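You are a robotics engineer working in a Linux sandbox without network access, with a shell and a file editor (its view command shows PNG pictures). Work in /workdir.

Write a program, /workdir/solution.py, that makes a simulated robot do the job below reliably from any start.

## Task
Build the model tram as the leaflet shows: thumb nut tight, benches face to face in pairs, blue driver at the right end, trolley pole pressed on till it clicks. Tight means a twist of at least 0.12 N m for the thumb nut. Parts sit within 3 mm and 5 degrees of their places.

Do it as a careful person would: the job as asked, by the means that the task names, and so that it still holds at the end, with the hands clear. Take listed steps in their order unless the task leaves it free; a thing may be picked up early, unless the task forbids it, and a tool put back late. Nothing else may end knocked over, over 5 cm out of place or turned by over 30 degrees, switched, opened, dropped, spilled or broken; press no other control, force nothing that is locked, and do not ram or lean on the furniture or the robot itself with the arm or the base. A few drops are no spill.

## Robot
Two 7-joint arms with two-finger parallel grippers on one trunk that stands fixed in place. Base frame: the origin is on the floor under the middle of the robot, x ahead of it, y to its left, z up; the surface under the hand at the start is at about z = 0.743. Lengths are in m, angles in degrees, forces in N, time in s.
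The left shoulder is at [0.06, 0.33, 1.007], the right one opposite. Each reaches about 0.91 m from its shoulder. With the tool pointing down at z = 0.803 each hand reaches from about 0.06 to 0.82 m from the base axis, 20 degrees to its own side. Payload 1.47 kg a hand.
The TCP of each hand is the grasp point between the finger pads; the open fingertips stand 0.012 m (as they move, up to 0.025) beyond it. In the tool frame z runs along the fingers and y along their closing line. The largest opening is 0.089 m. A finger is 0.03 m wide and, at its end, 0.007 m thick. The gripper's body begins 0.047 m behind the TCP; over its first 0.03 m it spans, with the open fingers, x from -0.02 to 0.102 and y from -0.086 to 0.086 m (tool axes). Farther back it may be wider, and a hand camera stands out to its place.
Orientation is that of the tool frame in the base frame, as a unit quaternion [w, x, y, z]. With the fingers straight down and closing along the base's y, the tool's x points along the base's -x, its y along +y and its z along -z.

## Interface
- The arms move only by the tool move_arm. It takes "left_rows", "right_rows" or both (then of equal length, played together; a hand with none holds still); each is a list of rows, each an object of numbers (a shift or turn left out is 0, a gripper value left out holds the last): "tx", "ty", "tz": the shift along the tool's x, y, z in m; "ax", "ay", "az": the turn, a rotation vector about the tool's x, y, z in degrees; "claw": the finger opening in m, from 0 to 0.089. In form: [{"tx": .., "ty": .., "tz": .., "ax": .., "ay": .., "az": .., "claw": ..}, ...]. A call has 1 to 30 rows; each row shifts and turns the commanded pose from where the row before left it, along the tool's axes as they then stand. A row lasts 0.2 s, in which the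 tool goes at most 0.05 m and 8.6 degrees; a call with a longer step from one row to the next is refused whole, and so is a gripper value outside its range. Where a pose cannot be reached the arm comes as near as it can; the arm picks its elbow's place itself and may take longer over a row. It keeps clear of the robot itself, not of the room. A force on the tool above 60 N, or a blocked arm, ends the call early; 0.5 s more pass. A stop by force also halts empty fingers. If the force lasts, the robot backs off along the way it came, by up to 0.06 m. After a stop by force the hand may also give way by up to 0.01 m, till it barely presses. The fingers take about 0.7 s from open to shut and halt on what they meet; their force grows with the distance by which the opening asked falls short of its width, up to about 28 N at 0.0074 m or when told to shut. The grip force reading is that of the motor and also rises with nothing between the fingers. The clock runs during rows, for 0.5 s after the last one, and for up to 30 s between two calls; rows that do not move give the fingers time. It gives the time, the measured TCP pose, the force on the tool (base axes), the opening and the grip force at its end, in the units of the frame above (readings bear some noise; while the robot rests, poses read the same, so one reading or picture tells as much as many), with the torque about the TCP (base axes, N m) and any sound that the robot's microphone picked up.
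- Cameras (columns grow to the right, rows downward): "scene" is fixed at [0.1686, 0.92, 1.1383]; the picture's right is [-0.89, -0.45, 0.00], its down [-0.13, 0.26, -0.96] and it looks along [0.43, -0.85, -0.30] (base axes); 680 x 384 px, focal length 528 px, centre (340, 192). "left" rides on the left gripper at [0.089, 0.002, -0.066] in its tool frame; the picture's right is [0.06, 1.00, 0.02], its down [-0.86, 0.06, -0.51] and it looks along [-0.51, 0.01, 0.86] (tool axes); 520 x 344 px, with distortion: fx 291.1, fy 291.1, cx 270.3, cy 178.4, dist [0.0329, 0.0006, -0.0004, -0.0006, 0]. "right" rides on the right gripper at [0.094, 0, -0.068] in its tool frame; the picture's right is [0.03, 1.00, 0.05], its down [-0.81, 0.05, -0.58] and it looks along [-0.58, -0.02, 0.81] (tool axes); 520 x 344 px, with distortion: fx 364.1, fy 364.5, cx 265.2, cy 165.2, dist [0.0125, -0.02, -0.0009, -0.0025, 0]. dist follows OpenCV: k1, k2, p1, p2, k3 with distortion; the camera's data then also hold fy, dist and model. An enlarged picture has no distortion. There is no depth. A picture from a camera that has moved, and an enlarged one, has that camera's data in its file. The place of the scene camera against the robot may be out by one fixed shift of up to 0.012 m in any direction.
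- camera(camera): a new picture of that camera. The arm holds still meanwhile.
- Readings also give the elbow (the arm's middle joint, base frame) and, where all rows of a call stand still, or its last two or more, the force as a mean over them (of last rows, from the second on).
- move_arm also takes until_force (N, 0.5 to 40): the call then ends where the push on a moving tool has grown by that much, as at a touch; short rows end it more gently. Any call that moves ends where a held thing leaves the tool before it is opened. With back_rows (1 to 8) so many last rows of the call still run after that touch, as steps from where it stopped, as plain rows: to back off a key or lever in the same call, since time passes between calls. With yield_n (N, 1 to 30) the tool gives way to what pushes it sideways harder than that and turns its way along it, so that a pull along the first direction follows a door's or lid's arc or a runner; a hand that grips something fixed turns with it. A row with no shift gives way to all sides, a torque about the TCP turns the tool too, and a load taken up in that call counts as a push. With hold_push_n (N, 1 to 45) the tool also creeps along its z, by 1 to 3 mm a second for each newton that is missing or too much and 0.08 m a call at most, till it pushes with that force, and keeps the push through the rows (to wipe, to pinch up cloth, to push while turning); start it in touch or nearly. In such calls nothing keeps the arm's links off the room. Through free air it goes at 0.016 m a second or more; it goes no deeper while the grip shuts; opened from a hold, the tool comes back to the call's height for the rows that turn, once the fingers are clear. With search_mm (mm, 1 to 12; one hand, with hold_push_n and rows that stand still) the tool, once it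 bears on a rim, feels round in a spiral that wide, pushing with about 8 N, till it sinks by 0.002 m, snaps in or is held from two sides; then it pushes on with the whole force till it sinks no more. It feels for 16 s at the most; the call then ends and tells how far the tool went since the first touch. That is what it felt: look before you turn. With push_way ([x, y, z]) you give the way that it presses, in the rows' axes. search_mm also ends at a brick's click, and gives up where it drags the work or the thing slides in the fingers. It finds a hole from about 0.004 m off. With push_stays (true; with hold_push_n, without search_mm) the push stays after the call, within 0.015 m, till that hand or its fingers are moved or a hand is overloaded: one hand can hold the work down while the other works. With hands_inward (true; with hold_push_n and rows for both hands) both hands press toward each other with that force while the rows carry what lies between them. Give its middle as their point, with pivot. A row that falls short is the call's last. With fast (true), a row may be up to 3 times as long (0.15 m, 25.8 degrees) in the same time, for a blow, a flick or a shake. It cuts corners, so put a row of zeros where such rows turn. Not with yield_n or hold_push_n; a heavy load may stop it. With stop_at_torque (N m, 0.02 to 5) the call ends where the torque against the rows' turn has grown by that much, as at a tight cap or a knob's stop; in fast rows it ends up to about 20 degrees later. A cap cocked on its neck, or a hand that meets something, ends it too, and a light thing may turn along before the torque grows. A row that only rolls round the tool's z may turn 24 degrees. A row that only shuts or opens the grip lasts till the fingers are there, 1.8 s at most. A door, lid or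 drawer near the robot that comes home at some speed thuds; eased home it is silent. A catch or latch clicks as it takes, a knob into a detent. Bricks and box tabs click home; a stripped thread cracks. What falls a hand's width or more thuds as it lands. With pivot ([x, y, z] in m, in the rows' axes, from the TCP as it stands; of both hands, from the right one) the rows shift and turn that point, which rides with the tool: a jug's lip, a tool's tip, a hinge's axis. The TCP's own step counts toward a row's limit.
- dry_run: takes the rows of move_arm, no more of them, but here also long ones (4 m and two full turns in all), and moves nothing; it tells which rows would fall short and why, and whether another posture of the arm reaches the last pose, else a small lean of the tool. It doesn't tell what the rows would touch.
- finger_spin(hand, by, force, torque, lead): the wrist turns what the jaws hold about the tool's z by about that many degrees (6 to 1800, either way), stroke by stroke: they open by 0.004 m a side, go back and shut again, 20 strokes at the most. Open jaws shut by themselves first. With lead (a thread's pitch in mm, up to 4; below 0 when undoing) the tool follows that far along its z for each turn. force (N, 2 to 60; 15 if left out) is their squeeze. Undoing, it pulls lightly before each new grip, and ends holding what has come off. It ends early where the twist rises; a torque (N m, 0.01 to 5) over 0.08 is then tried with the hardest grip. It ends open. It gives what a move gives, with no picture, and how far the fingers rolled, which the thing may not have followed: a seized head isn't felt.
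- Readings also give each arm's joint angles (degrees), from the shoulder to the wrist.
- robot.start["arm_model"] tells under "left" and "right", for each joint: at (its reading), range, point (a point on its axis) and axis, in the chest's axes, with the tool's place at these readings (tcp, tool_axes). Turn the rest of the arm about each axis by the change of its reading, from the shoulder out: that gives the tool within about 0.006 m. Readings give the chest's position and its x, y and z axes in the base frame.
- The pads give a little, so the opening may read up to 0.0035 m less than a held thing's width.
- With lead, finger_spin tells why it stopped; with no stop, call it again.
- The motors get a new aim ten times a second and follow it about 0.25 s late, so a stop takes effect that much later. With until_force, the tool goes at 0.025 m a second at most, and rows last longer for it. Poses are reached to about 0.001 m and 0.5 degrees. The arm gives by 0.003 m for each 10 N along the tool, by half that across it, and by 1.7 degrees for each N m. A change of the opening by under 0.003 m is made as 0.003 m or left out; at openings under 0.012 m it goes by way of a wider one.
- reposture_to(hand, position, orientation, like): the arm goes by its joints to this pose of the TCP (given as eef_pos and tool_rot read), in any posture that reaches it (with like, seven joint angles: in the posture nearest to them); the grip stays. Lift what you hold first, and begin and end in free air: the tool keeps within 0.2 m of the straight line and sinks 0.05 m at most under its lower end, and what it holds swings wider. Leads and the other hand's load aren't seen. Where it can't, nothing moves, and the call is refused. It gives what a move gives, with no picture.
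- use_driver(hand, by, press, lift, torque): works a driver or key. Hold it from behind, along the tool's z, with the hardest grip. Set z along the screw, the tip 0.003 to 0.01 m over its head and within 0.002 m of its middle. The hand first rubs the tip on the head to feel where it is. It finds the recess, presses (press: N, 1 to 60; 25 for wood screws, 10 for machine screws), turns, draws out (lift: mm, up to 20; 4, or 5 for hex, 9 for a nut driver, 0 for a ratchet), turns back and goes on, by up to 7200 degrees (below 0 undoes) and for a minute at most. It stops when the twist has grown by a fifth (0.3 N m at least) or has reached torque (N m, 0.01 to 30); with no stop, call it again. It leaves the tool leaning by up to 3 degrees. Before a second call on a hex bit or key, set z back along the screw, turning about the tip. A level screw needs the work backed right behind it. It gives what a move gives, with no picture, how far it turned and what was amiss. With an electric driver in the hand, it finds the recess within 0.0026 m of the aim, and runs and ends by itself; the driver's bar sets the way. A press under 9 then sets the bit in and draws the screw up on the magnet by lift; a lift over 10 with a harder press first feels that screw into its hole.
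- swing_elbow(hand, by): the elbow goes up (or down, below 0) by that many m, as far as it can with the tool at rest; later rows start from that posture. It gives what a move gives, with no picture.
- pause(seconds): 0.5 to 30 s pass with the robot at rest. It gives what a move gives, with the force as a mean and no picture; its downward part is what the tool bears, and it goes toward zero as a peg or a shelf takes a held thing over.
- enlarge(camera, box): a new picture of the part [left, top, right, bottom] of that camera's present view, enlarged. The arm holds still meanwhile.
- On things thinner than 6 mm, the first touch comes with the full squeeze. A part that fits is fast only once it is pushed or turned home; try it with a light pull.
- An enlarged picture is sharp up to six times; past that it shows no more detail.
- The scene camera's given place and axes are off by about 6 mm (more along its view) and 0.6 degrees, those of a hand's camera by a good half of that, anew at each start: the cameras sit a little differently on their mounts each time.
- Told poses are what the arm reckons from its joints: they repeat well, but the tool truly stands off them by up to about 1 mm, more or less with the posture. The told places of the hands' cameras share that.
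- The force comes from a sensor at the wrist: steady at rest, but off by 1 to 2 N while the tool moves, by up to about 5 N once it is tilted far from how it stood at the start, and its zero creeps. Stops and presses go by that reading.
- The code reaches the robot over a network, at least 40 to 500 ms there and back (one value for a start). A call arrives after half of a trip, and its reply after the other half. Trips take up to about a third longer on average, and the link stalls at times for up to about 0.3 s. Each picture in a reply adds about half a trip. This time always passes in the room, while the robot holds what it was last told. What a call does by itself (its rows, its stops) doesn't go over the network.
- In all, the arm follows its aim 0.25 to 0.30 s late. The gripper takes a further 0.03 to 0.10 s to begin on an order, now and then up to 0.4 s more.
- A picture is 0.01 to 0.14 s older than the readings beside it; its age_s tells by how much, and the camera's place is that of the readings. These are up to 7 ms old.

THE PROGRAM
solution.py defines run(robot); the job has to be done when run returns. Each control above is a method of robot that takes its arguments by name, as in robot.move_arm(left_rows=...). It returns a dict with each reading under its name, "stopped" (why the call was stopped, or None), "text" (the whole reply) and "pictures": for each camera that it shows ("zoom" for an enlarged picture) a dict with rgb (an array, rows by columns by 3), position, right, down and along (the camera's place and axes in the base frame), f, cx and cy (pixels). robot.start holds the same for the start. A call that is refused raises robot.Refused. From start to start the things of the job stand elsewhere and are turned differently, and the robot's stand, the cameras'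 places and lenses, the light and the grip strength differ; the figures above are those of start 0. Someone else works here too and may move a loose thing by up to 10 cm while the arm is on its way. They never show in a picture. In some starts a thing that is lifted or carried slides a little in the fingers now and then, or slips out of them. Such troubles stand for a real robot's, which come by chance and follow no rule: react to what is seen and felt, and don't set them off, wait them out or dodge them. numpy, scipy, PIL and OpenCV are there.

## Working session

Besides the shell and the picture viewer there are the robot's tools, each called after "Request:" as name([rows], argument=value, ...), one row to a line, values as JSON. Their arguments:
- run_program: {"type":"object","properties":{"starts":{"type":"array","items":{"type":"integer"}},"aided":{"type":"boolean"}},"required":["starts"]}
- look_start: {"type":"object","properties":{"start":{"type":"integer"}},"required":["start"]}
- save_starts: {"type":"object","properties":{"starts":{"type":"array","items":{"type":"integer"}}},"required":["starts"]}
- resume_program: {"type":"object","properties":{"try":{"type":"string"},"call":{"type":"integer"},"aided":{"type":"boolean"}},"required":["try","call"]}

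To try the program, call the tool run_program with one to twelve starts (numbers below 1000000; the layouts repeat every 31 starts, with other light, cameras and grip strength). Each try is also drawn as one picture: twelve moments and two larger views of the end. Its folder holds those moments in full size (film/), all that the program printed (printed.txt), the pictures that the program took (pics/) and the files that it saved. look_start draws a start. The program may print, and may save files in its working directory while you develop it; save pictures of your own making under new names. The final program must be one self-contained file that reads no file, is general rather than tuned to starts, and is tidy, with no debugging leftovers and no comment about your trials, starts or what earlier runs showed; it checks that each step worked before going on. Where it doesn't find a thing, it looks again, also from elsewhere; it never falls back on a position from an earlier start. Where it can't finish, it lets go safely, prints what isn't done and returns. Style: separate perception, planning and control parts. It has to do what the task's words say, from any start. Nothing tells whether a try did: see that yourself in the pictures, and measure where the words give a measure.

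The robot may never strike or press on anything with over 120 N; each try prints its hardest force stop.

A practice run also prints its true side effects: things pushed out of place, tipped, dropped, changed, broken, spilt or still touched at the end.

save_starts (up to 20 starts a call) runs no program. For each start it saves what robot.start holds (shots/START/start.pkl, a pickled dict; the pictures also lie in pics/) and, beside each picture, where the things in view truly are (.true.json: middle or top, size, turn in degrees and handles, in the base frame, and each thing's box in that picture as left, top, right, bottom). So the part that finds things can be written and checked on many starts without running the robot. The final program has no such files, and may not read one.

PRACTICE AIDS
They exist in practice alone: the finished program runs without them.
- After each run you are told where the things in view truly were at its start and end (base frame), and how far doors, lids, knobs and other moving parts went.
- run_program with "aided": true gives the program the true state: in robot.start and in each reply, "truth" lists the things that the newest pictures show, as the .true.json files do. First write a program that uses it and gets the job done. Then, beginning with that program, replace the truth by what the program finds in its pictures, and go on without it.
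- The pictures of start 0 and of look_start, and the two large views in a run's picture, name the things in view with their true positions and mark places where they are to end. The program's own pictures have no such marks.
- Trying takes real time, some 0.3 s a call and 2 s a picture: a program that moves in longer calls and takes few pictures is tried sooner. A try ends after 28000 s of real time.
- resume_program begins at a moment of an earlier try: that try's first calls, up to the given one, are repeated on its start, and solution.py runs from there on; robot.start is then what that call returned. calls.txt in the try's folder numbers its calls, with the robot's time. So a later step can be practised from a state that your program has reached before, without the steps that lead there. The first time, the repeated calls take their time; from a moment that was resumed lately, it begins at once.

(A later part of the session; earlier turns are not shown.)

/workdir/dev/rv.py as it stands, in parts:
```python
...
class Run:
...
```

```bash
cd /workdir && cat src/d_detect.py
```

```text
# ======================================================================================
# Perception: recognising the things in a picture
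# ======================================================================================

def grown(mask, pixels):
    return cv2.dilate(mask.astype(np.uint8), np.ones((2 * pixels + 1,) * 2, np.uint8)) > 0


def stout(mask, pixels):
    """The parts of a mask that are thicker than some pixels each way."""
    return grown(~grown(~mask, pixels), pixels)


def largest_patch(mask):
    labels = cv2.connectedComponents(mask.astype(np.uint8))[1]
    return mask & (labels == np.bincount(labels[mask], minlength=1).argmax())


def steepness(view):
    """How fast the colour changes at each pixel, as a share of itself."""
    light = np.log(cv2.GaussianBlur(view.soft, (0, 0), 1) + 10)
    return np.hypot(*[norm(slope) for slope in np.gradient(light, axis=(0, 1))])


def silhouette(view, pixels):
    """The mask of the convex hull of some pixels."""
    mask = np.zeros(view.size[::-1], np.uint8)
    if len(pixels):
        cv2.fillConvexPoly(mask, cv2.convexHull(pixels.clip(-5000, 5000).astype(np.int32)), 1)
    return mask > 0


def pixel_grid(low, high, cell):
    return np.stack(np.meshgrid(*[np.arange(a, b + cell, cell) for a, b in zip(low, high)]), -1)


class Sketch:
    """A coarse drawing of the paints that a body would show in a view, and a ring around them."""

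    def __init__(self, view, body, others=(), cells=36):
        corners = view.project(body.hull).clip(-2000, 2500)
        self.cell = max(1.0, 2 * body.shape.radius / max(view.pixel_size(body.middle), 0.02) / cells)
        self.grid = pixel_grid(corners.min(0) - 3 * self.cell, corners.max(0) + 3 * self.cell, self.cell)
        _, _, paint, owner = cast([body, *others], view.eye, view.rays(self.grid.reshape(-1, 2)))
        self.paint, owner = paint.reshape(self.grid.shape[:2]), owner.reshape(self.grid.shape[:2])
        self.inside = owner == 0
        self.ring = grown(self.inside, 3) & ~grown(self.inside, 1)


class Evidence:
    """How well each paint would explain each pixel of a view, beside what is known to be there."""
    WARMER = np.float32([0.6, 0.15, -0.79])

    def __init__(self, view, known):
        self.view = view
        self.match = self._match_paints()
        fingers = [silhouette(view, view.project(apply(finger.pose, solid.points)))
                   for finger in view.fingers for solid in finger.shape.solids]
        self.open = ~grown(np.any(fingers, 0), int(view.f / 50))
        self.table = stout(self.open & (self.match[0] > 0.5), 2)
        ground = [np.argwhere(self.table)[:, ::-1], *[view.project(body.hull) for body in known if body.kind != 'leaflet']]
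        self.within = ~grown(~silhouette(view, np.vstack(ground)), 2)
        self.explain(known)

    def _match_paints(self):
        rgb = cv2.GaussianBlur(self.view.soft, (0, 0), min(1.5, self.view.f / 1200))
        rgb *= (COLOURS['table'] / self.view.green).astype(np.float32)
        green = np.float32(COLOURS['table'])
        share = rgb @ green / (green @ green)
        cast_off = rgb - share[..., None] * green
        off_green = norm(cast_off - 0.65 * dot(cast_off, self.WARMER) * self.WARMER) / (1.2 + 0.045 * norm(rgb))
        if (off_green < 0.6).mean() > 0.05:
            exposure = np.clip(np.median(share[off_green < 0.6]), 0.5, 2)
            rgb, share = rgb / exposure, share / exposure
        hue, light = tint(rgb), lightness(rgb)
        match = [1 / (1 + off_green ** 6 + (share / 1.9) ** 12 + (0.33 / (share + 0.01)) ** 8)]
        lit_table = match[0] / (1 + (0.55 / (share + 0.01)) ** 10)
        for paint_hue, paint_light in zip(TINTS[1:], LIGHTNESSES[1:]):
            depth = np.clip(hue @ paint_hue / (paint_hue @ paint_hue + 1e-6), 0.5, 1.4)
            miss = norm((hue - depth[..., None] * paint_hue) / (0.17 + np.array([0.12, 0.33]) * norm(paint_hue))) ** 2
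            lighter = light - paint_light
            miss += (lighter / np.where(lighter > 0, 0.55, 0.95)) ** 2
            match.append((1 - lit_table) / (1 + (miss / 2) ** 2))
        return np.array(match, np.float32)

    def explain(self, known):
        """Works out which pixels the table and the known bodies leave unexplained."""
        view, self.known = self.view, known
        grid = pixel_grid((0, 0), view.size, 3)
        depth, _, paint, owner = cast(self.known, view.eye, view.rays(grid.reshape(-1, 2)))
        rows, columns = ((np.arange(n) + 1) // 3 for n in view.size[::-1])
        self.depth, paint, owner = (a.reshape(grid.shape[:2])[rows][:, columns] for a in (depth, paint, owner))
        slack = int(np.clip(view.f / 250, 2, 8))
        expected = np.max([self.match[p] * grown(paint == p, slack) for p in np.unique(paint)], 0)
        printed = [number for number, body in enumerate(self.known) if body.kind == 'leaflet']
        expected[grown(np.isin(owner, printed), 3 * slack)] = 1
        self.covered = grown(owner >= 0, slack)
        explained = np.where(self.covered, np.maximum(np.minimum(1, 2.5 * expected), self.match[0]), expected)
        self.strange = (1 - explained) * self.open
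        seeming = 0.4 * (1 - self.match[0]) + 0.6 * self.match
        self.gain = (seeming * self.strange + (1.4 * self.match - 1) * explained * ~self.covered) * self.open
        self.lead = self.gain + (self.match - expected) * explained * self.covered * self.open

    def blurred_lead(self, paints, spot, blur):
        lead = np.zeros_like(self.lead)
        for paint in np.unique(paints):
            lead[paint] = cv2.blur(self.lead[paint], (int(3 * blur / self.view.pixel_size(spot)) | 1,) * 2)
        return lead

    def blobs(self):
        """The pixels of each unexplained patch on the table, the largest first."""
        mask = self.within & (self.strange > 0.5)
        mask = cv2.morphologyEx(mask.astype(np.uint8), cv2.MORPH_CLOSE, np.ones((3, 3), np.uint8))
        labels = cv2.connectedComponents(mask)[1]
        kept = labels[stout(mask > 0, int(np.clip(self.view.f / 200, 2, 12)))]
        return sorted((np.argwhere(labels == k)[:, ::-1] for k in np.unique(kept)), key=len, reverse=True)

    def main_blobs(self):
        """The blobs that show whole, or in the middle of the picture."""
        return [blob for blob in self.blobs() if self.wholeness(blob) > 0.9 or self.view.shows(blob, self.view.size / 3).any()]

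    def sharpness(self, blob):
        """The share of a blob's free border that is a sharp edge; it is small for a shadow."""
        mask, edges = self.mask(blob), grown(steepness(self.view) > 0.085, 3)
        border = grown(mask, 1) & (mask == 0) & ~grown(self.covered, 4)
        return (edges & border).sum() / (border.sum() + 10)

    def mask(self, blob):
        mask = np.zeros_like(self.strange)
        mask[blob[:, 1], blob[:, 0]] = 1
        return mask

    def wholeness(self, blob):
        """The share of a blob's border that is not cut off by a finger or by the picture's edge."""
        mask = np.pad(self.mask(blob), 5)
        return np.pad(self.open, 5)[grown(mask, 5) & ~grown(mask, 4)].mean()

    def is_worth_a_look(self, blob, spot):
        """Whether a blob is whole, of a part's size at least, and still unexplained."""
        area = self.strange[blob[:, 1], blob[:, 0]].sum()
        return area > 0.4 * len(blob) and area * self.view.pixel_size(spot) ** 2 > 60 and self.wholeness(blob) > 0.8

    def denies(self, body):
        """Whether a body should show, but does not."""
        score, shown = self.rate(body)
        if shown > 0.9 and body.kind == 'stray':
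            return self.strange[silhouette(self.view, self.view.project(body.hull))].mean() < 0.17
        return shown > 0.9 and score < 0.3

    def levels(self, blob, table_level):
        """The heights of the level surfaces that lie behind a blob."""
        rays = self.view.rays(blob[::1 + len(blob) // 300])
        depth, normal, _, owner = cast(self.known, self.view.eye, rays)
        heights = np.where(owner < 0, table_level, self.view.eye[2] + depth * rays[:, 2])[normal[:, 2] > 0.99]
        values, counts = np.unique(heights.round(1), return_counts=True)
        return [values[k] for k in np.argsort(-counts)[:3] if counts[k] > 0.1 * len(heights)] or [table_level]

    def _cells(self, image, grid, cell):
        image = cv2.blur(image, (int(cell) | 1,) * 2)
        return self.view.sample(grid, image) * self.view.shows(grid)

    def slide(self, body, blob, cache):
        """The body slid along its level to where it best explains a blob, and its score there."""
        view, sketch = self.view, Sketch(self.view, body)
        key = round(sketch.cell, 1)
        if key not in cache:
            grid = pixel_grid(blob.min(0) - 44 * sketch.cell, blob.max(0) + 44 * sketch.cell, sketch.cell)
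            cache[key] = grid, *(self._cells(image, grid, sketch.cell) for image in (self.mask(blob), self.strange)), {}
        grid, own, strange, gains = cache[key]

        def summed(image, mask):
            return cv2.matchTemplate(image, mask.astype(np.float32), cv2.TM_CCORR)

        area = max(sketch.inside.sum(), 1)
        score = -0.4 * summed(strange, sketch.ring) / max(sketch.ring.sum(), 1)
        for paint in np.unique(sketch.paint[sketch.inside]):
            if paint not in gains:
                gains[paint] = self._cells(self.gain[paint], grid, sketch.cell)
            score += summed(gains[paint], sketch.inside & (sketch.paint == paint)) / area
        covered = summed(own, sketch.inside)
        score = np.where(covered < 0.1 * area, -1, score + 0.4 * covered / max(own.sum(), 1))
        row, column = np.unravel_index(score.argmax(), score.shape)
        middle = view.on_level(view.project(body.middle) + grid[row, column] - sketch.grid[0, 0], body.middle[2])
        return score.max(), body.at(shift(*(middle - body.middle)) @ body.pose)

    def beside(self, body):
        return [other for other in self.known if not body.is_same(other)]

    def rate(self, body):
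        """How well a body's paints match what shows of it, and which share of it shows."""
        sketch = Sketch(self.view, body, self.beside(body), 64)
        pixels = np.clip(np.rint(sketch.grid).astype(int), 0, self.view.size - 1)
        at = pixels[..., 1], pixels[..., 0]
        shown = self.view.shows(sketch.grid) & self.open[at]
        inside, ring = sketch.inside & shown, sketch.ring & shown
        if not inside.any():
            return 0.0, 0.0
        match = self.match[(sketch.paint, *at)]
        agree = 0.4 + 0.6 * match - 1.4 * self.match[0][at] * (1 - match)
        score = agree[inside].mean() - 0.4 * self.strange[at][ring].sum() / max(ring.sum(), 1)
        return score, inside.sum() / Sketch(self.view, body, (), 64).inside.sum()


def coverage(view, body, blob):
    """The share of a blob that lies within a body's outline."""
    return silhouette(view, view.project(body.hull))[blob[:, 1], blob[:, 0]].mean()


class Sighting:
    """A guess at a body, fitted to views and judged by its edges and its paints."""

    def __init__(self, evidences, body, freedom=None, reach=None):
        if freedom is None:
            freedom = RESTING if body.pose[2, 2] > 0.999 else LYING
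        self.fit = Fit(body, [evidence.view for evidence in evidences], evidences[0].beside(body), freedom,
                       reach or max(3.0, 0.08 * body.shape.radius))
        self.body = self.fit.body
        paints, shown = np.array([evidence.rate(self.body) for evidence in evidences]).T
        self.paints, self.shown = paints @ shown / (shown.sum() + 1e-6), shown.max()
        self.score = (self.paints + self.fit.quality) / 2
        self.is_sound = self.shown > 0.5 and self.score > (0.5 if body.kind in VARIANTS else 0.62)


def guesses(evidence, blob, kinds, levels):
    """Bodies that rest in their usual way and may explain a blob, with their scores, the best first."""
    view, cache, found = evidence.view, {}, []
    for kind, level in itertools.product(kinds, levels):
        for up in usual_ups(kind):
            height = Body(kind, resting(kind, up, 0, Z * level)).middle[2]
            spot = np.r_[view.on_level(blob.mean(0), height)[:2], level]
            sketch = Sketch(view, Body(kind, resting(kind, up, 45, spot)))
            if sketch.inside.sum() * sketch.cell ** 2 > 5 * len(blob):
                continue

            def tried(yaw, spot):
                return *evidence.slide(Body(kind, resting(kind, up, yaw, spot)), blob, cache), yaw

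            full = 30 if kind in ROUND else 360 if kind in ONE_WAY else 180
            coarse = [tried(yaw, spot) for yaw in range(0, full, 6 if kind == 'pole' else 20)]
            peaks = [c for k, c in enumerate(coarse) if c[0] >= max(coarse[k - 1][0], coarse[(k + 1) % len(coarse)][0])]
            for best in sorted(peaks, key=lambda c: -c[0])[:2]:
                for step in (8, 3) if best[0] > 0.1 else ():
                    there = np.r_[best[1].middle[:2], level]
                    best = max((tried(best[2] + k * step, there) for k in (-1, 0, 1)), key=lambda c: c[0])
                found.append(best[:2])
    return sorted(found, key=lambda guess: -guess[0])


def identify(evidence, blob, kinds, table_level):
    """The bodies that best explain a blob: one thing, the rack with what stands in it, or none if too little shows."""
    def merit(sighting):
        return sighting.score + 0.25 * min(0.8, coverage(evidence.view, sighting.body, blob))

    sightings = []
    for _, guess in guesses(evidence, blob, kinds, evidence.levels(blob, table_level))[:9]:
        variants = [Sighting([evidence], Body(guess.kind, guess.pose, shape), reach=7) for shape in VARIANTS.get(guess.kind, ())]
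        sightings += variants or [Sighting([evidence], guess)]
    rivals = [sighting for sighting in sightings if sighting.is_sound or sighting.shown > 0.2 and sighting.score > 0.7]
    best = max(rivals, key=merit, default=None)
    return best.body.members() if best and best.is_sound and merit(best) > 0.8 else []


def recognise(evidence, kinds, table_level):
    """The bodies that a view leaves unexplained; each then counts as known in it."""
    found, barren = [], set()
    while len(found) < 8 and len(barren) < 5:
        blobs = [blob for blob in evidence.main_blobs() if tuple(blob[0]) not in barren]
        if not blobs:
            break
        bodies = identify(evidence, blobs[0], kinds, table_level)
        bodies = [body for body in bodies if not any(body.is_same(other) for other in evidence.known)]
        if not bodies:
            barren.add(tuple(blobs[0][0]))
            continue
        found += bodies
        evidence.explain(evidence.known + bodies)
    return found


def find_again(evidence, body):
    """The best sighting of a large body that may have been pushed away and turned."""
    tries = [(2, body)]
    for blob in evidence.blobs()[:2]:
        cache = {}
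        tries += [evidence.slide(body.at(body.pose @ turn(Z * yaw)), blob, cache) for yaw in range(-60, 61, 4)]
    return max((Sighting([evidence], moved) for _, moved in sorted(tries, key=lambda t: -t[0])[:5]), key=lambda s: s.score)


def stray(view, blob, level):
    """A body that stands for a blob which is none of the known things."""
    centre, size, yaw = cv2.minAreaRect(view.on_level(blob, level)[:, :2].astype(np.float32))
    shape = Shape([block(size[0] + 1, size[1] + 1, (0, min(60, 5 + 1.5 * min(size))), 'wood')])
    return Body('stray', shift(*centre, level) @ turn(Z * yaw), shape)


def mark_strength(view, body, others):
    """How much the marked strip of a body differs from the plain one; None where they do not show."""
    colours = []
    for xs, y, zs in MARKS[body.kind]:
        points = apply(body.pose, [(x, y, z) for x in xs for z in zs])
        pixels = view.project(points)
        depth = cast([body, *others, *view.fingers], view.eye, unit(points - view.eye))[0]
        seen = view.shows(pixels, 2) & (depth > norm(points - view.eye) - 2.5)
        if seen.sum() < 15:
            return None
        colours.append(view.sample(pixels[None, seen])[0].mean(0))
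    return norm(tint(colours[0]) - tint(colours[1]))


def swivelled(view, pole):
    """The pole's pose, turned about its round base till its rod lies on what shows as brass."""
    poses = np.array([pole.pose @ turn(Z * angle) for angle in np.arange(-20, 20, 0.25)])
    pixels = view.project(apply_each(poses @ POLE_ROD, np.outer(range(6, 66), Z)))
    red, _, blue = np.moveaxis(np.log(view.soft + 4), -1, 0)
    brass = cv2.GaussianBlur(np.clip(5 * (red - blue) - 1, 0, 1), (0, 0), 0.8 / view.pixel_size(pole.middle))
    sums = view.sample(pixels, brass)[:, view.shows(pixels, 6).all(0)].sum(1)
    return poses[sums.argmax()] if sums.max() > 2 + np.median(sums) else pole.pose


def straight_edge(points):
    """The frame in the middle of the longest line of points across the robot's front."""
    def lined_up(yaw):
        local = apply(turn(Z * -yaw), points)
        depth = np.sort(local[:, 0])
        start = depth[np.argmax(np.searchsorted(depth, depth + 14) - np.arange(len(depth)))]
        return local[np.abs(local[:, 0] - start - 7) <= 7]

    yaw = max(np.arange(-50, 50, 0.5), key=lambda yaw: len(lined_up(yaw)) - lined_up(yaw)[:, 0].std() * 5)
    return turn(Z * yaw) @ shift(*np.median(lined_up(yaw), 0))


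class Table:
    """The table's height and outline, and the leaflet on it, as far as wide views have shown them."""

    def __init__(self, level):
        self.level, self.shots, self.leaflet = level, [], None
        self.frame, self.low, self.high = shift(250), np.array([0, -500]), np.array([600, 500])

    def add(self, evidence):
        """Takes in a view. A wall may have the top's colour, so only the widest smooth area tells how far that reaches."""
        bare = stout(evidence.table, 6)
        top = bare & grown(largest_patch(stout(bare & (steepness(evidence.view) < 0.06), 6)), 2)
        border, rim = top & grown(~np.pad(top, 1), 1)[1:-1, 1:-1], bare & grown(~bare & evidence.open, 1)
        self.shots.append((evidence.view, largest_patch(evidence.table).astype(np.uint8), {'border': border, 'rim': rim}))

    def _points(self, which):
        points = np.vstack([view.on_level(np.argwhere(masks[which])[:, ::-1], self.level) for view, _, masks in self.shots])
        points = points[norm(points[:, :2]) < 1500]
        return points[np.unique(np.rint(points / 5), axis=0, return_index=True)[1]]

    def _showed(self, points):
        """Whether the table's top showed at any point of each row of points."""
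        return np.any([view.sample(view.project(points), bare) * view.shows(view.project(points))
                       for view, bare, _ in self.shots], (0, 2))

    def outline(self):
        rim = self._points('rim')
        self.frame = straight_edge(rim[rim[:, 0] < 600])
        local = apply(inv(self.frame), self._points('border'))
        self.low, self.high = np.r_[0, local[:, 1].min()], local[:, :2].max(0)
        rim = rim[self.edge_gap(rim) > 60]
        before_leaflet = rim[~self._showed(rim[:, None] + np.outer(range(30, 180, 10), X))]
        self.leaflet = self._leaflet(straight_edge(before_leaflet)) if len(before_leaflet) > 30 else None

    def _leaflet(self, frame):
        """The leaflet with its lower edge in a frame; it reaches both ways to where the table showed."""
        ys = np.arange(-480, 481, 2)
        bare = ys[self._showed(apply(frame, [[(x, y, 0) for x in (40, 50, 60)] for y in ys]))]
        return Body('leaflet', frame, leaflet_shape((bare[bare < 0].max(initial=ys[0]), bare[bare > 0].min(initial=ys[-1]))))

    def wall_gap(self, points):
        """How far points are from the lines of the side and back edges, where walls may stand."""
        local = apply(inv(self.frame), points)
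        return np.minimum((self.high - local[..., :2]).min(-1), local[..., 1] - self.low[1])

    def edge_gap(self, points):
        return np.minimum(self.wall_gap(points), apply(inv(self.frame), points)[..., 0])
```

```bash
cd /workdir/dev && python3 rv.py 057_start141 229-259 && cat ../src/c_fit.py | sed -n 1,253p
```

```text
# ======================================================================================
# Perception: fitting known shapes to the edges in pictures
# ======================================================================================

def tint(rgb):
    """Two colour ratios that shading leaves alone and a colour cast only shifts."""
    r, g, b = np.moveaxis(np.log(np.asarray(rgb, np.float32) + 10), -1, 0)
    return np.stack([r - g, (r + g) / 2 - b], -1)


def lightness(rgb):
    return np.log(np.asarray(rgb, np.float32).mean(-1) + 10)


TINTS, LIGHTNESSES = tint(list(COLOURS.values())), lightness(list(COLOURS.values()))

# How far a fit may shift a body along and turn it about three axes.
ANY_POSE = np.array([20, 20, 20, 30, 30, 30.0])
AT_ANY_LEVEL = np.array([20, 20, 10, 0.01, 0.01, 30])
RESTING = np.array([20, 20, 0.15, 0.01, 0.01, 30])
LYING = np.array([20, 20, 1, 4, 4, 30.0])
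SEATED = np.array([1, 1, 0.4, 0.01, 0.01, 1])
NUDGED = np.array([5, 5, 0.4, 0.01, 0.01, 2])
LET_GO = np.array([2, 2, 0.7, 2, 2, 4])
UNMOVED = np.array([0.5, 0.5, 0.15, 0.01, 0.01, 0.15])
IN_FINGERS = np.array([1.5, 0.4, 0.2, 0.2, 0.6, 0.3])
HANDED_OVER = np.array([2, 0.4, 2, 1, 1.5, 1.5])
SLIDING = np.array([10, 0.5, 10, 0.5, 15, 0.5])


def table_colour(image):
    """The colour of the greenest wide area in a picture."""
    smooth = cv2.blur(image, (9, 9))
    r, g, b = np.moveaxis(np.log(smooth + 4), -1, 0)
    greenness = np.minimum(g - r, g - b)
    return np.median(smooth[greenness > np.percentile(greenness, 95) - 0.08], 0)


class View:
    """A picture without distortion, its camera's pose, the fingers in it, and the table's colour."""

    def __init__(self, picture, pose, fingers=(), green=None):
        self.rgb, self.pose, self.fingers = picture['rgb'], pose, list(fingers)
        self.f, self.centre = picture['f'], np.array([picture['cx'], picture['cy']]) - 0.5
        self.size = np.array(self.rgb.shape[1::-1])
        self.soft = cv2.GaussianBlur(self.rgb.astype(np.float32), (0, 0), 0.7)
        self.green = table_colour(self.soft) if green is None else green

    @property
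    def eye(self):
        return self.pose[:3, 3]

    def project(self, points):
        local = apply(inv(self.pose), points)
        return local[..., :2] / np.maximum(local[..., 2:], 1) * self.f + self.centre

    def rays(self, pixels):
        flat = (np.asarray(pixels) - self.centre) / self.f
        return unit(np.concatenate([flat, np.ones_like(flat[..., :1])], -1) @ self.pose[:3, :3].T)

    def on_level(self, pixels, z):
        rays = self.rays(pixels)
        return self.eye + rays * (z - self.eye[2]) / np.minimum(rays[..., 2:], -1e-3)

    def shows(self, pixels, margin=0):
        return ((pixels >= margin) & (pixels <= self.size - 1 - margin)).all(-1)

    def sample(self, pixels, image=None):
        pixels = np.asarray(pixels, np.float32)
        return cv2.remap(self.soft if image is None else image, pixels[..., 0], pixels[..., 1],
                         cv2.INTER_LINEAR, borderMode=cv2.BORDER_REPLICATE)

    def pixel_size(self, point):
        return (point - self.eye) @ self.pose[:3, 2] / self.f


class Trace:
    """Points on a body's visible edges, and the picture's edges found across each of them."""

    def __init__(self, view, body, others, reach, count=500):
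        self.view, self.pixel = view, max(view.pixel_size(body.middle), 0.02)
        self._pick_points(body, count)
        self._keep_visible(body, others)
        self.reach = int(np.clip(reach / self.pixel, 4, 70))
        if len(self.points):
            self._find_edges()

    def _keep(self, good):
        for name in ('points', 'pixels', 'across', 'source'):
            setattr(self, name, getattr(self, name)[good])

    def _pick_points(self, body, count):
        view, shape = self.view, body.shape
        edges = shape.outline(apply(inv(body.pose), view.eye))
        ends = view.project(apply(body.pose, shape.vertices[edges]))
        length = np.minimum(norm(ends[:, 1] - ends[:, 0]), 1500)
        total = np.cumsum(length)
        marks = np.arange(1, total[-1], np.clip(total[-1] / (3 * count), 2, 12))
        edge = np.searchsorted(total, marks)
        share = (1 - (total[edge] - marks) / length[edge])[:, None]
        self.source = np.c_[edges[edge], share]
        self.points = shape.vertices[edges[edge, 0]] * (1 - share) + shape.vertices[edges[edge, 1]] * share
        self.pixels = view.project(apply(body.pose, self.points))
        self.across = unit(ends[edge, 1] - ends[edge, 0])[:, ::-1] * (1, -1)
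        self._keep(view.shows(self.pixels, 3))

    def _keep_visible(self, body, others):
        view, count = self.view, len(self.points)
        aside = self.across * np.clip(0.25 / self.pixel, 1, 2.5)
        rays = view.rays(np.vstack([self.pixels - aside, self.pixels + aside]))
        depth, normal, paint, owner = (a.reshape(2, count, *a.shape[1:])
                                       for a in cast([body, *others, *view.fingers], view.eye, rays))
        behind = depth - norm(apply(body.pose, self.points) - view.eye)
        slack = 1.2 + 2 * self.pixel
        seen = ((np.abs(behind) < slack) & (owner == 0)).any(0) & ((behind > -slack) | (owner == 0)).all(0)
        seen &= behind.max(0) > -slack / 2
        painted = paint[0] != paint[1]
        good = seen & (painted | ((normal[0] * normal[1]).sum(1) < 0.8) | (np.ptp(depth, axis=0) > 4))
        self.contrast = (TINTS[paint[1]] - TINTS[paint[0]])[good]
        self.weight = np.where(painted, 1.0, 0.5)[good]
        self._keep(good)

    def _find_edges(self):
        steps = np.arange(-self.reach - 2, self.reach + 3)
        line = self.pixels[:, None] + steps[:, None] * self.across[:, None]
        along = (self.across[:, ::-1] * (1, -1))[:, None]
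        colour = np.mean([self.view.sample(line + k * along) for k in (-2, -1, 0, 1, 2)], 0)
        rise = norm(colour[:, 2:] - colour[:, :-2])
        before, here, after = rise[:, :-2], rise[:, 1:-1], rise[:, 2:]
        hue, light = tint(colour), lightness(colour)
        miss = norm(hue[:, 4:] - hue[:, :-4] - 0.85 * self.contrast[:, None])
        leeway = 0.2 + 0.35 * norm(self.contrast)[:, None] + 0.4 * np.abs(light[:, 4:] - light[:, :-4])
        agrees = np.exp(-0.5 * (miss / leeway) ** 2)
        clear = (here / (3 + 0.06 * colour[:, 2:-2].mean(2))) ** 2
        score = clear / (1 + clear) * (0.1 + 0.9 * agrees) * ((here > before) & (here >= after))
        place = steps[2:-2] + np.clip((after - before) / np.maximum(4 * here - 2 * before - 2 * after, 1e-6), -.5, .5)
        best = np.argsort(-score, 1)[:, :6]
        self.score, self.offset = np.take_along_axis(score, best, 1), np.take_along_axis(place, best, 1)

    def travel(self, pose):
        """How many pixels each point has moved across its edge with the body at a pose."""
        return ((self.view.project(apply(pose, self.points)) - self.pixels) * self.across).sum(1)

    def slopes(self, pose, about):
        """Each point's travel for a unit step of the body, in each of its six freedoms."""
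        points = apply(pose, self.points)
        local = apply(inv(self.view.pose), points)
        pull = np.c_[self.across, -(self.across * local[:, :2]).sum(1) / local[:, 2]] * (self.view.f / local[:, 2:])
        pull = pull @ self.view.pose[:3, :3].T
        return np.c_[pull, np.radians(np.cross(points - about, pull))]

    def match(self, pose, blur):
        """For each point, the way to the edges near it and how much they count."""
        way = self.offset - self.travel(pose)[:, None]
        near = self.score * np.exp(-0.5 * (way / blur) ** 2)
        total = near.sum(1)
        sharp = near ** 2
        return (sharp * way).sum(1) / (sharp.sum(1) + 1e-12), self.weight * total / (total + 0.25)

    def support(self, pose):
        way = self.offset - self.travel(pose)[:, None]
        blur = max(1.2, 0.25 / self.pixel)
        return (np.minimum(1, self.score * 1.6) * np.exp(-0.5 * (way / blur) ** 2)).max(1)


class Fit:
    """A body's pose as fitted to views; quality is the share of its edges that were found."""

    def __init__(self, body, views, others=(), freedom=RESTING, reach=4.0, axes=np.eye(3)):
        self.body, self.views, self.others = body.at(body.pose), views, others
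        self.start, self.axes = body.pose, np.kron(np.eye(2), axes)
        self.freedom = np.asarray(freedom, float)
        self.stiffness = self.axes @ np.diag(self.freedom ** -2) @ self.axes.T
        self.quality, self.count, self.knowledge = 0.0, 0, self.stiffness
        while self._trace(reach):
            if reach > 1.0:
                self._sweep(reach)
            self._settle(reach)
            if reach <= 1.0:
                self._judge()
                break
            reach = max(1.0, reach / 3)

    @property
    def pose(self):
        return self.body.pose

    def _trace(self, reach):
        traces = [Trace(view, self.body, self.others, 1.3 * reach) for view in self.views]
        self.traces = [t for t in traces if len(t.points) >= 12]
        return bool(self.traces)

    def _sweep(self, reach):
        """Tries many small steps at once and takes the one that lays most edges on edges."""
        limit = np.minimum(2 * self.freedom, np.repeat([reach, min(15, np.degrees(reach / self.body.shape.radius))], 3))
        slopes = [t.slopes(self.pose, self.body.middle) @ self.axes for t in self.traces]
        draws = np.random.default_rng(0).uniform(-1, 1, (1200, 6)) * limit
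        draws[0] = 0
        best = np.zeros(6)
        for scale in (1, 0.3):
            steps = np.clip(best + draws * scale, -limit, limit)
            total = np.zeros(len(steps))
            for t, slope in zip(self.traces, slopes):
                some = np.arange(0, len(slope), 1 + len(slope) // 300)
                blur = max(1.0, 0.2 * scale * reach / t.pixel)
                grid = np.arange(-t.reach - 1, t.reach + 2)
                field = (t.score[some, :, None] * np.exp(-0.5 * ((t.offset[some, :, None] - grid) / blur) ** 2)).max(1)
                field[:, [0, -1]] = 0
                cell = np.clip(np.rint(slope[some] @ steps.T).astype(int) + t.reach + 1, 0, len(grid) - 1)
                total += t.weight[some] @ np.take_along_axis(field, cell, 1) / t.weight[some].sum()
            best = steps[np.argmax(total - 0.004 * ((steps / limit) ** 2).sum(1))]
        self.body.pose = nudge(self.pose, self.axes @ best, self.body.middle)

    def _settle(self, reach):
        for share in (0.3, 0.25, 0.2, 0.15, 0.15, 0.12, 0.12, 0.12):
            middle = self.body.middle
            matrix = self.stiffness.copy()
            pull = -self.stiffness @ gap(self.pose, self.start, self.body.shape.middle)
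            for t in self.traces:
                way, weight = t.match(self.pose, max(1.0, share * min(reach, 3) / t.pixel, 0.2 / t.pixel))
                slope = t.slopes(self.pose, middle)
                weight = weight * min(1, 60 / len(way)) / max(0.7, 0.12 / t.pixel) ** 2
                matrix += slope.T @ (slope * weight[:, None])
                pull += slope.T @ (way * weight)
            self.body.pose = nudge(self.pose, np.linalg.solve(matrix, pull), middle)
            self.knowledge = matrix

    def _judge(self):
        found = sum(t.weight @ t.support(self.pose) for t in self.traces)
        self.quality = found / sum(t.weight.sum() for t in self.traces)
        self.count = sum(len(t.points) for t in self.traces)


def calibrate(fits):
    """The correction to a camera's told place, and the true pose of the flat thing that it saw in fits."""
    middle = fits[0].body.shape.middle
    rough = shift(*fits[0].pose[:3, 3]) @ turn(Z * heading(fits[0].pose[:3, 0]))
    arm_error = np.diag(np.repeat([0.3, 0.08], 3) ** 2)
    weights = [np.linalg.inv(np.linalg.cholesky(np.linalg.inv(fit.knowledge) + arm_error)) for fit in fits]

    def unpack(p):
        return shift(*p[:3]) @ turn(p[3:6]), nudge(rough, np.r_[p[6:9], 0, 0, p[9]])

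    def misses(p):
        correction, pose = unpack(p)
        seeming = [fit.views[0].pose @ inv(correction) @ inv(fit.views[0].pose) @ pose for fit in fits]
        return np.concatenate([p[:3] / 4, p[3:6] / 0.6,
                               *[w @ gap(s, fit.pose, middle) for w, s, fit in zip(weights, seeming, fits)]])

    plain = least_squares(misses, np.zeros(10)).x
    return unpack(least_squares(misses, plain, loss='soft_l1', f_scale=2).x)
```

View /workdir/dev/v/a.png

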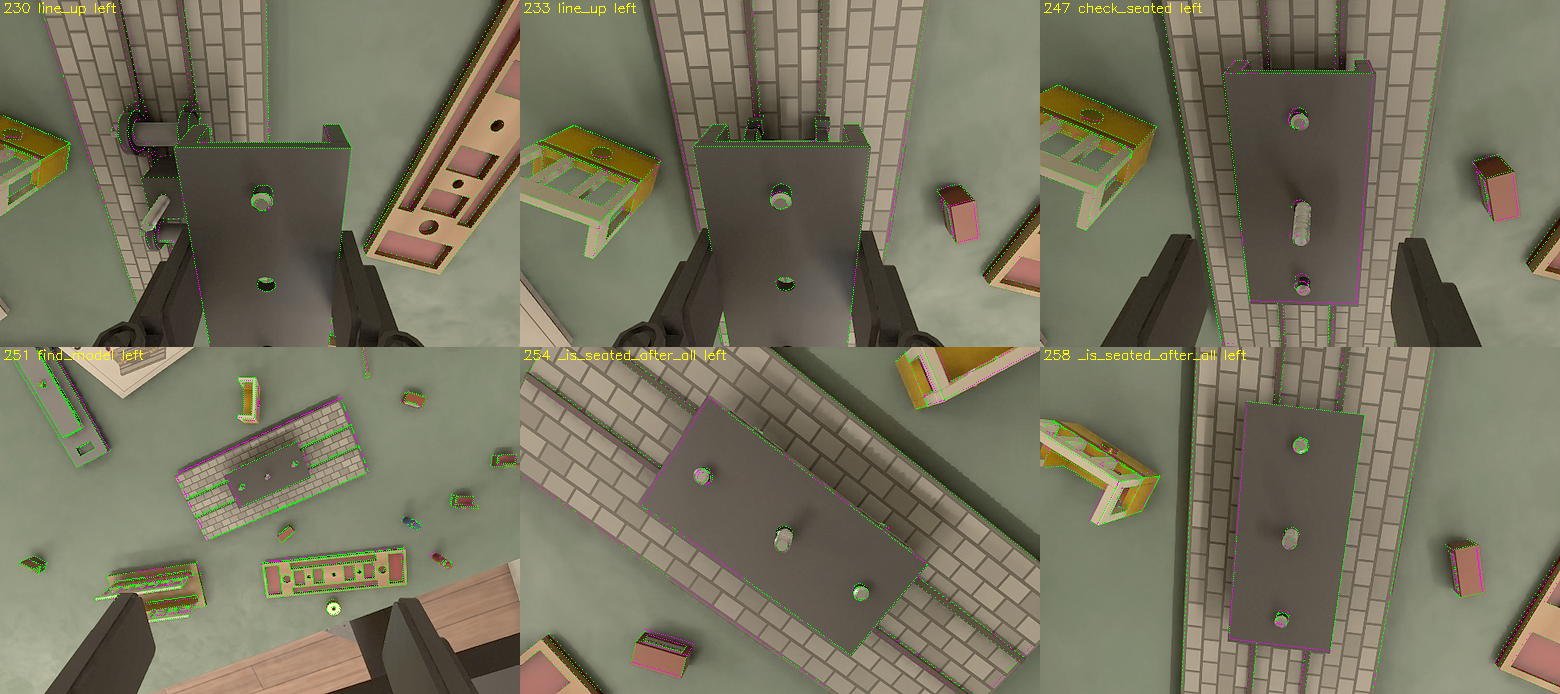

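```bash
cd /workdir/dev && cat > t46.py <<'E'
from rv import *
for name in sorted(glob.glob('/workdir/runs/057*')):
    R=Run(os.path.basename(name)); t=[m['truth'] for m in R.meta.values() if m['truth']]
    s={}
    for tr in t:
        for o in tr: s[o['name']]=o
    o=s['cobbled plinth']; st=R.states[max(R.states)] if R.states else R.meta[max(R.meta)]['state']
    print(name[-3:],o['size'],o['foot_top_z'],round(st['table'][0],1), s['tram truck']['size'],s['tram floor']['size'])
E
python3 t46.py; grep -n "plinth" ../src/b_kit.py; grep -n "def sits_at" -A14 ../src/*.py; grep -n "class World" -A110 ../src/f_plan.py ../src/e_reach.py | cut -d- -f3- | head -130
```

```text
137 [0.26, 0.11, 0.064] [0.734, 0.798] 734.3 [0.108, 0.05, 0.026] [0.22, 0.058, 0.008]
138 [0.26, 0.11, 0.064] [0.742, 0.806] 741.9 [0.108, 0.05, 0.026] [0.22, 0.058, 0.008]
139 [0.26, 0.11, 0.064] [0.737, 0.801] 737.3 [0.108, 0.05, 0.026] [0.22, 0.058, 0.008]
140 [0.26, 0.11, 0.064] [0.743, 0.807] 743.4 [0.108, 0.05, 0.026] [0.22, 0.058, 0.008]
141 [0.26, 0.11, 0.064] [0.739, 0.803] 739.7 [0.108, 0.05, 0.026] [0.22, 0.058, 0.008]
142 [0.26, 0.11, 0.064] [0.74, 0.804] 740.1 [0.108, 0.05, 0.026] [0.22, 0.058, 0.008]
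143 [0.26, 0.11, 0.064] [0.737, 0.801] 737.7 [0.108, 0.05, 0.026] [0.22, 0.058, 0.008]
144 [0.26, 0.11, 0.064] [0.732, 0.796] 732.3 [0.108, 0.05, 0.026] [0.22, 0.058, 0.008]
145 [0.26, 0.11, 0.064] [0.743, 0.807] 743.1 [0.108, 0.05, 0.026] [0.22, 0.058, 0.008]
146 [0.26, 0.11, 0.064] [0.742, 0.806] 742.2 [0.108, 0.05, 0.026] [0.22, 0.058, 0.008]
147 [0.26, 0.11, 0.064] [0.746, 0.81] 746.7 [0.108, 0.05, 0.026] [0.22, 0.058, 0.008]
148 [0.26, 0.11, 0.064] [0.731, 0.795] 730.7 [0.108, 0.05, 0.026] [0.22, 0.058, 0.008]
19:def plinth_solids():
129:    'plinth': plinth_solids(), 'wheelset': wheelset_solids(), 'truck': truck_solids(), 'floor': floor_solids(),
154:COUNTS = {'plinth': 1, 'floor': 1, 'roof': 1, 'side': 2, 'rack': 1, 'full rack': 1, 'truck': 1, 'tray': 1, 'cab': 2,
229:    'plinth': ((np.linspace(-26, 26, 27), -55, (4, 6, 8)), (np.r_[-100:-40:4, 40:100:4], -55, (4, 6, 8))),
232:ABOUT_FACE = {'plinth': turn(Z * 180), 'side': shift(y=-2) @ turn(Z * 180)}
243:    'plinth': across(20, [Y], zs=[33]) + across(26, [X], zs=[33]),
276:# Free spots on the plinth where a fingertip can hold it down.
320:# The leaflet's steps in their order; x runs to the right for one who reads the plinth's nameplate.
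322:    Seat('left wheelset', 'wheelset', 'plinth', shift(-32, 0, 26), 9),
323:    Seat('right wheelset', 'wheelset', 'plinth', shift(32, 0, 26), 9),
324:    Seat('truck', 'truck', 'plinth', shift(z=24), 24),
../src/b_kit.py:220:def sits_at(body, place):
../src/b_kit.py-221-    """Whether a part is well within the allowed distance and angle of a place."""
../src/b_kit.py-222-    miss = gap(inv(place) @ body.pose, np.eye(4), body.shape.middle)
../src/b_kit.py-223-    counted = (1, 1, 0) if body.kind in ROUND else (1, 0, 1) if body.kind == 'wheelset' else (1, 1, 1)
../src/b_kit.py-224-    return norm(miss[:3]) < 2.5 and norm(miss[3:] * counted) < 4
../src/b_kit.py-225-
../src/b_kit.py-226-
../src/b_kit.py-227-# Where a face tells a thing's front from its back: the marked strip and a plain one, as (xs, y, zs).
../src/b_kit.py-228-MARKS = {
../src/b_kit.py-229-    'plinth': ((np.linspace(-26, 26, 27), -55, (4, 6, 8)), (np.r_[-100:-40:4, 40:100:4], -55, (4, 6, 8))),
../src/b_kit.py-230-    'side': ((np.linspace(-55, 55, 40), -3, (23.7, 24.7)), (np.linspace(-55, 55, 40), -3, (15, 18))),
../src/b_kit.py-231-}
../src/b_kit.py-232-ABOUT_FACE = {'plinth': turn(Z * 180), 'side': shift(y=-2) @ turn(Z * 180)}
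../src/b_kit.py-233-
../src/b_kit.py-234-AROUND = [apply(turn(Z * angle), Y) for angle in range(0, 180, 30)]
../src/f_plan.py:12:class World:
    """What is believed of the table: the loose things on it, and the parts built in, by seat name."""

    def __init__(self, table):
        self.table, self.loose, self.model = table, [], {}
        self.reserved, self.unchecked = [], []

    def bodies(self, but=None):
        return [body for body in [*self.loose, *self.model.values(), self.table.leaflet] if body and body is not but]

    def known(self, but=None):
        return [body for body in self.bodies(but) if body.kind != 'stray']

    def terrain(self, but=None):
        return Terrain(self.table, self.bodies(but))

    def of_kind(self, kind):
        return [body for body in self.loose if body.kind == kind]

    def movable(self):
        return [body for body in self.loose if body.kind not in FIXTURES]

    def is_on_model(self, body):
        plinth = self.model['plinth']
        return (np.abs(apply(inv(plinth.pose), body.hull)[:, :2]) < plinth.shape.high[:2] - 2).all(1).any()

    def left_to_build(self, kind):
        return COUNTS[kind] - sum(body.kind == kind for body in self.model.values())

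    def is_short_of(self, kind):
        return kind != 'full rack' and len(self.of_kind(kind)) < self.left_to_build(kind)

    def note(self, new):
        """Takes in a body that was seen, in place of any stray or smaller part that stood for it."""
        def stood_for_it(body):
            if body.kind == 'stray':
                return norm((body.middle - new.middle)[:2]) < body.shape.radius
            are_parts = body.kind not in FIXTURES and new.kind not in FIXTURES
            return new.is_same(body) or are_parts and body.shape.radius < new.shape.radius and body.penetrates(new)

        self.loose = [body for body in self.loose if not stood_for_it(body)] + [new]

    def _with_rack(self, bodies):
        """Some bodies and, where one is the rack or stands in it, the rack and all that is in it."""
        def is_at(body, others):
            return any(norm((other.middle - body.middle)[:2]) < 30 for other in others)

        racks = [rack for rack in self.of_kind('rack') if is_at(rack, bodies)]
        return [body for body in self.loose if body in bodies or is_at(body, racks)]

    def forget(self, lost):
        gone = self._with_rack([lost])
        self.loose = [body for body in self.loose if body not in gone]

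    def distrust(self, bodies):
        """Keeps some loose parts only as things in the way, till they are recognised anew; returns them."""
        unsure = self._with_rack(bodies)
        self.loose = [Body('stray', body.pose, body.shape) if body in unsure else body for body in self.loose]
        return bodies

    def place_of(self, seat):
        return self.model[seat.base].pose @ seat.pose

    def fill(self, seat):
        self.model[seat.name] = Body(seat.kind, self.place_of(seat))

    def loosen(self, seat):
        """Counts a part that was built in as a loose one again, and returns it."""
        part = self.model.pop(seat.name)
        part.examined = True
        self.loose.append(part)
        return part

    def doubt_model(self):
        """Asks for a new look at the parts that could have been knocked out of their seats."""
        self.unchecked = [seat for seat in SEATS if seat.name in self.model and SECURED_BY.get(seat.kind) not in self.model]

    def assembly(self, name, whole=False, but=None):
        """A part joined with those that sit on it, or with the whole model; and all other bodies."""
        base = self.model[name]
        names = [name, *[seat.name for seat in SEATS if whole or seat.base == name]]
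        parts = [part for key, part in self.model.items() if key in names and part is not but]
        shape = Assembly([part.at(inv(base.pose) @ part.pose) for part in parts])
        return Body(base.kind, base.pose, shape), [body for body in self.known() if body not in parts]

    def move_model(self, part, pose):
        """Moves the whole model so that one of its parts gets a pose."""
        change = pose @ inv(part.pose)
        for body in self.model.values():
            body.pose = change @ body.pose


@dataclass
class Grips:
    """Tool poses in a part's frame, with the width held and a cost for each."""
    poses: np.ndarray
    widths: np.ndarray
    costs: np.ndarray

    def best(self, more_costs, count=None):
        """Some of the grips that stay possible with more costs, the cheapest first."""
        costs = self.costs + more_costs
        kept = cheapest(costs, count)
        return Grips(self.poses[kept], self.widths[kept], costs[kept])


@dataclass
class Plan:
    """An arm takes a body with a grip and brings it to its seat (ending) or to a goal: a free spot or the other hand.

    In a 'rough' manner the body may turn in the fingers; 'pushing' or 'dragging', they stay shut behind it or on it;
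```

```bash
cd /workdir && for d in runs/057*; do echo -n "${d: -3}: "; grep -E "fit (line_up|_is_seated) plinth" $d/log.txt | sed -E 's/.*\[ ?([^]]*)\]$/\1/' | awk '{printf "%s ", $3}' | cut -c1-150; echo; echo -n "   H: "; grep HEIGHT $d/log.txt | sed -E 's/.* (-?[0-9]+\.[0-9])[0-9] F.*/\1/' | tr '\n' ' '; echo; done
```

```text
137: -0.42 -0.01 0.82 0.24 0.14 0.1 -0.82 0.26 0.23 

   H: 1.1 1.4 -0.5 -0.2 6.0 6.0 1.1 -0.5 0.4 0.5 -0.9 -0.9 -2.0 -0.3 -1.1 -1.6 -3.2 -0.9 -1.4 3.2 
138: -0.96 0. 0.12 -0.93 0.23 0.77 -0.33 -0.27 -0.37 

   H: 0.9 0.7 -0.9 -0.2 6.6 6.6 0.0 -0.5 0.2 0.8 -0.2 -0.2 -1.3 -1.8 -1.1 -0.6 -1.4 -0.3 -0.9 6.5 6.3 6.3 6.5 5.0 6.3 6.6 6.6 6.4 2.8 
139: -0.07 0.1 0.03 0.32 0.02 0.62 -0.07 0.16 -0.01 

   H: 0.5 1.0 -0.4 0.1 6.6 6.6 -0.5 0.0 0.3 0.1 -0.3 0.1 0.1 -0.4 -0.3 -0.2 0.4 -0.5 -0.9 2.6 
140: -0.6 0.18 0.46 -0.77 0.5 -0.15 -0.12 -0.12 -0.24 

   H: 1.2 1.3 -0.6 -0.3 6.3 6.3 0.0 -0.2 0.4 0.1 -0.8 -0.2 -1.3 -1.2 -0.2 -0.9 -1.0 -0.7 -1.8 5.9 6.0 6.1 6.1 6.0 6.3 6.3 6.2 6.2 2.4 
141: 0.93 0.16 0.38 -0.54 0.1 -0.34 -0.98 -0.18 -0.83 -0.04 0.96 1.08 

   H: 1.4 1.1 25.7 25.9 2.0 
142: 0.18 0.01 0.69 0.32 0.05 0.98 0.56 0.03 -0.21 

   H: 0.9 0.9 -0.7 0.0 5.8 5.8 0.4 0.3 0.0 0.1 -0.2 0.0 0.0 -0.0 -0.7 -0.2 0.4 -0.5 -0.6 2.7 
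143: 0.02 0.04 0.5 0.03 0.29 0.28 -0.33 0.22 0.15 0.07 

   H: 0.3 0.8 -0.2 -0.0 5.9 5.9 -0.0 -0.4 0.4 0.9 0.4 -1.1 -1.1 -1.1 -1.2 -0.1 -0.4 -0.8 -0.8 5.7 5.6 5.3 7.3 6.7 3.3 
144: -0.17 0.16 0.61 -0.06 0.1 0.38 -0.34 0.21 0.14 

   H: 0.9 0.6 -0.3 -0.0 12.2 12.1 12.2 12.0 6.0 6.0 0.2 -0.3 0.3 0.1 -0.0 -0.2 -0.9 -0.9 -1.0 -0.9 -0.4 -0.6 -1.5 3.2 
145: 0.41 -0.06 0.48 0.19 0.29 0.06 0.43 0.02 -0.28 

   H: 0.5 0.7 -0.5 -0.3 6.2 6.2 -0.6 0.6 0.0 0.1 -0.6 -0.5 0.4 0.3 -0.4 -0.9 0.5 -0.6 -0.6 2.7 
146: -1.08 0.03 -0.07 -1.05 0.28 0.18 1.13 0.16 -0.24 

   H: 1.0 1.2 -1.1 18.6 19.5 0.1 5.9 5.9 -0.1 -0.2 0.4 -0.4 -0.3 -0.7 -0.2 -0.7 2.9 10.5 4.1 -0.4 -1.2 -0.2 -1.2 -0.5 6.6 3.0 
147: -0. 0.13 0.37 -0.15 0.24 -0.35 0.29 -0.13 -0.16 

   H: 1.0 0.6 -0.5 -0.1 6.0 6.0 0.1 0.3 0.3 -0.3 -0.8 0.0 -0.1 0.4 -0.4 -0.1 0.0 -0.6 -0.1 2.7 
148: 
   H: 
```

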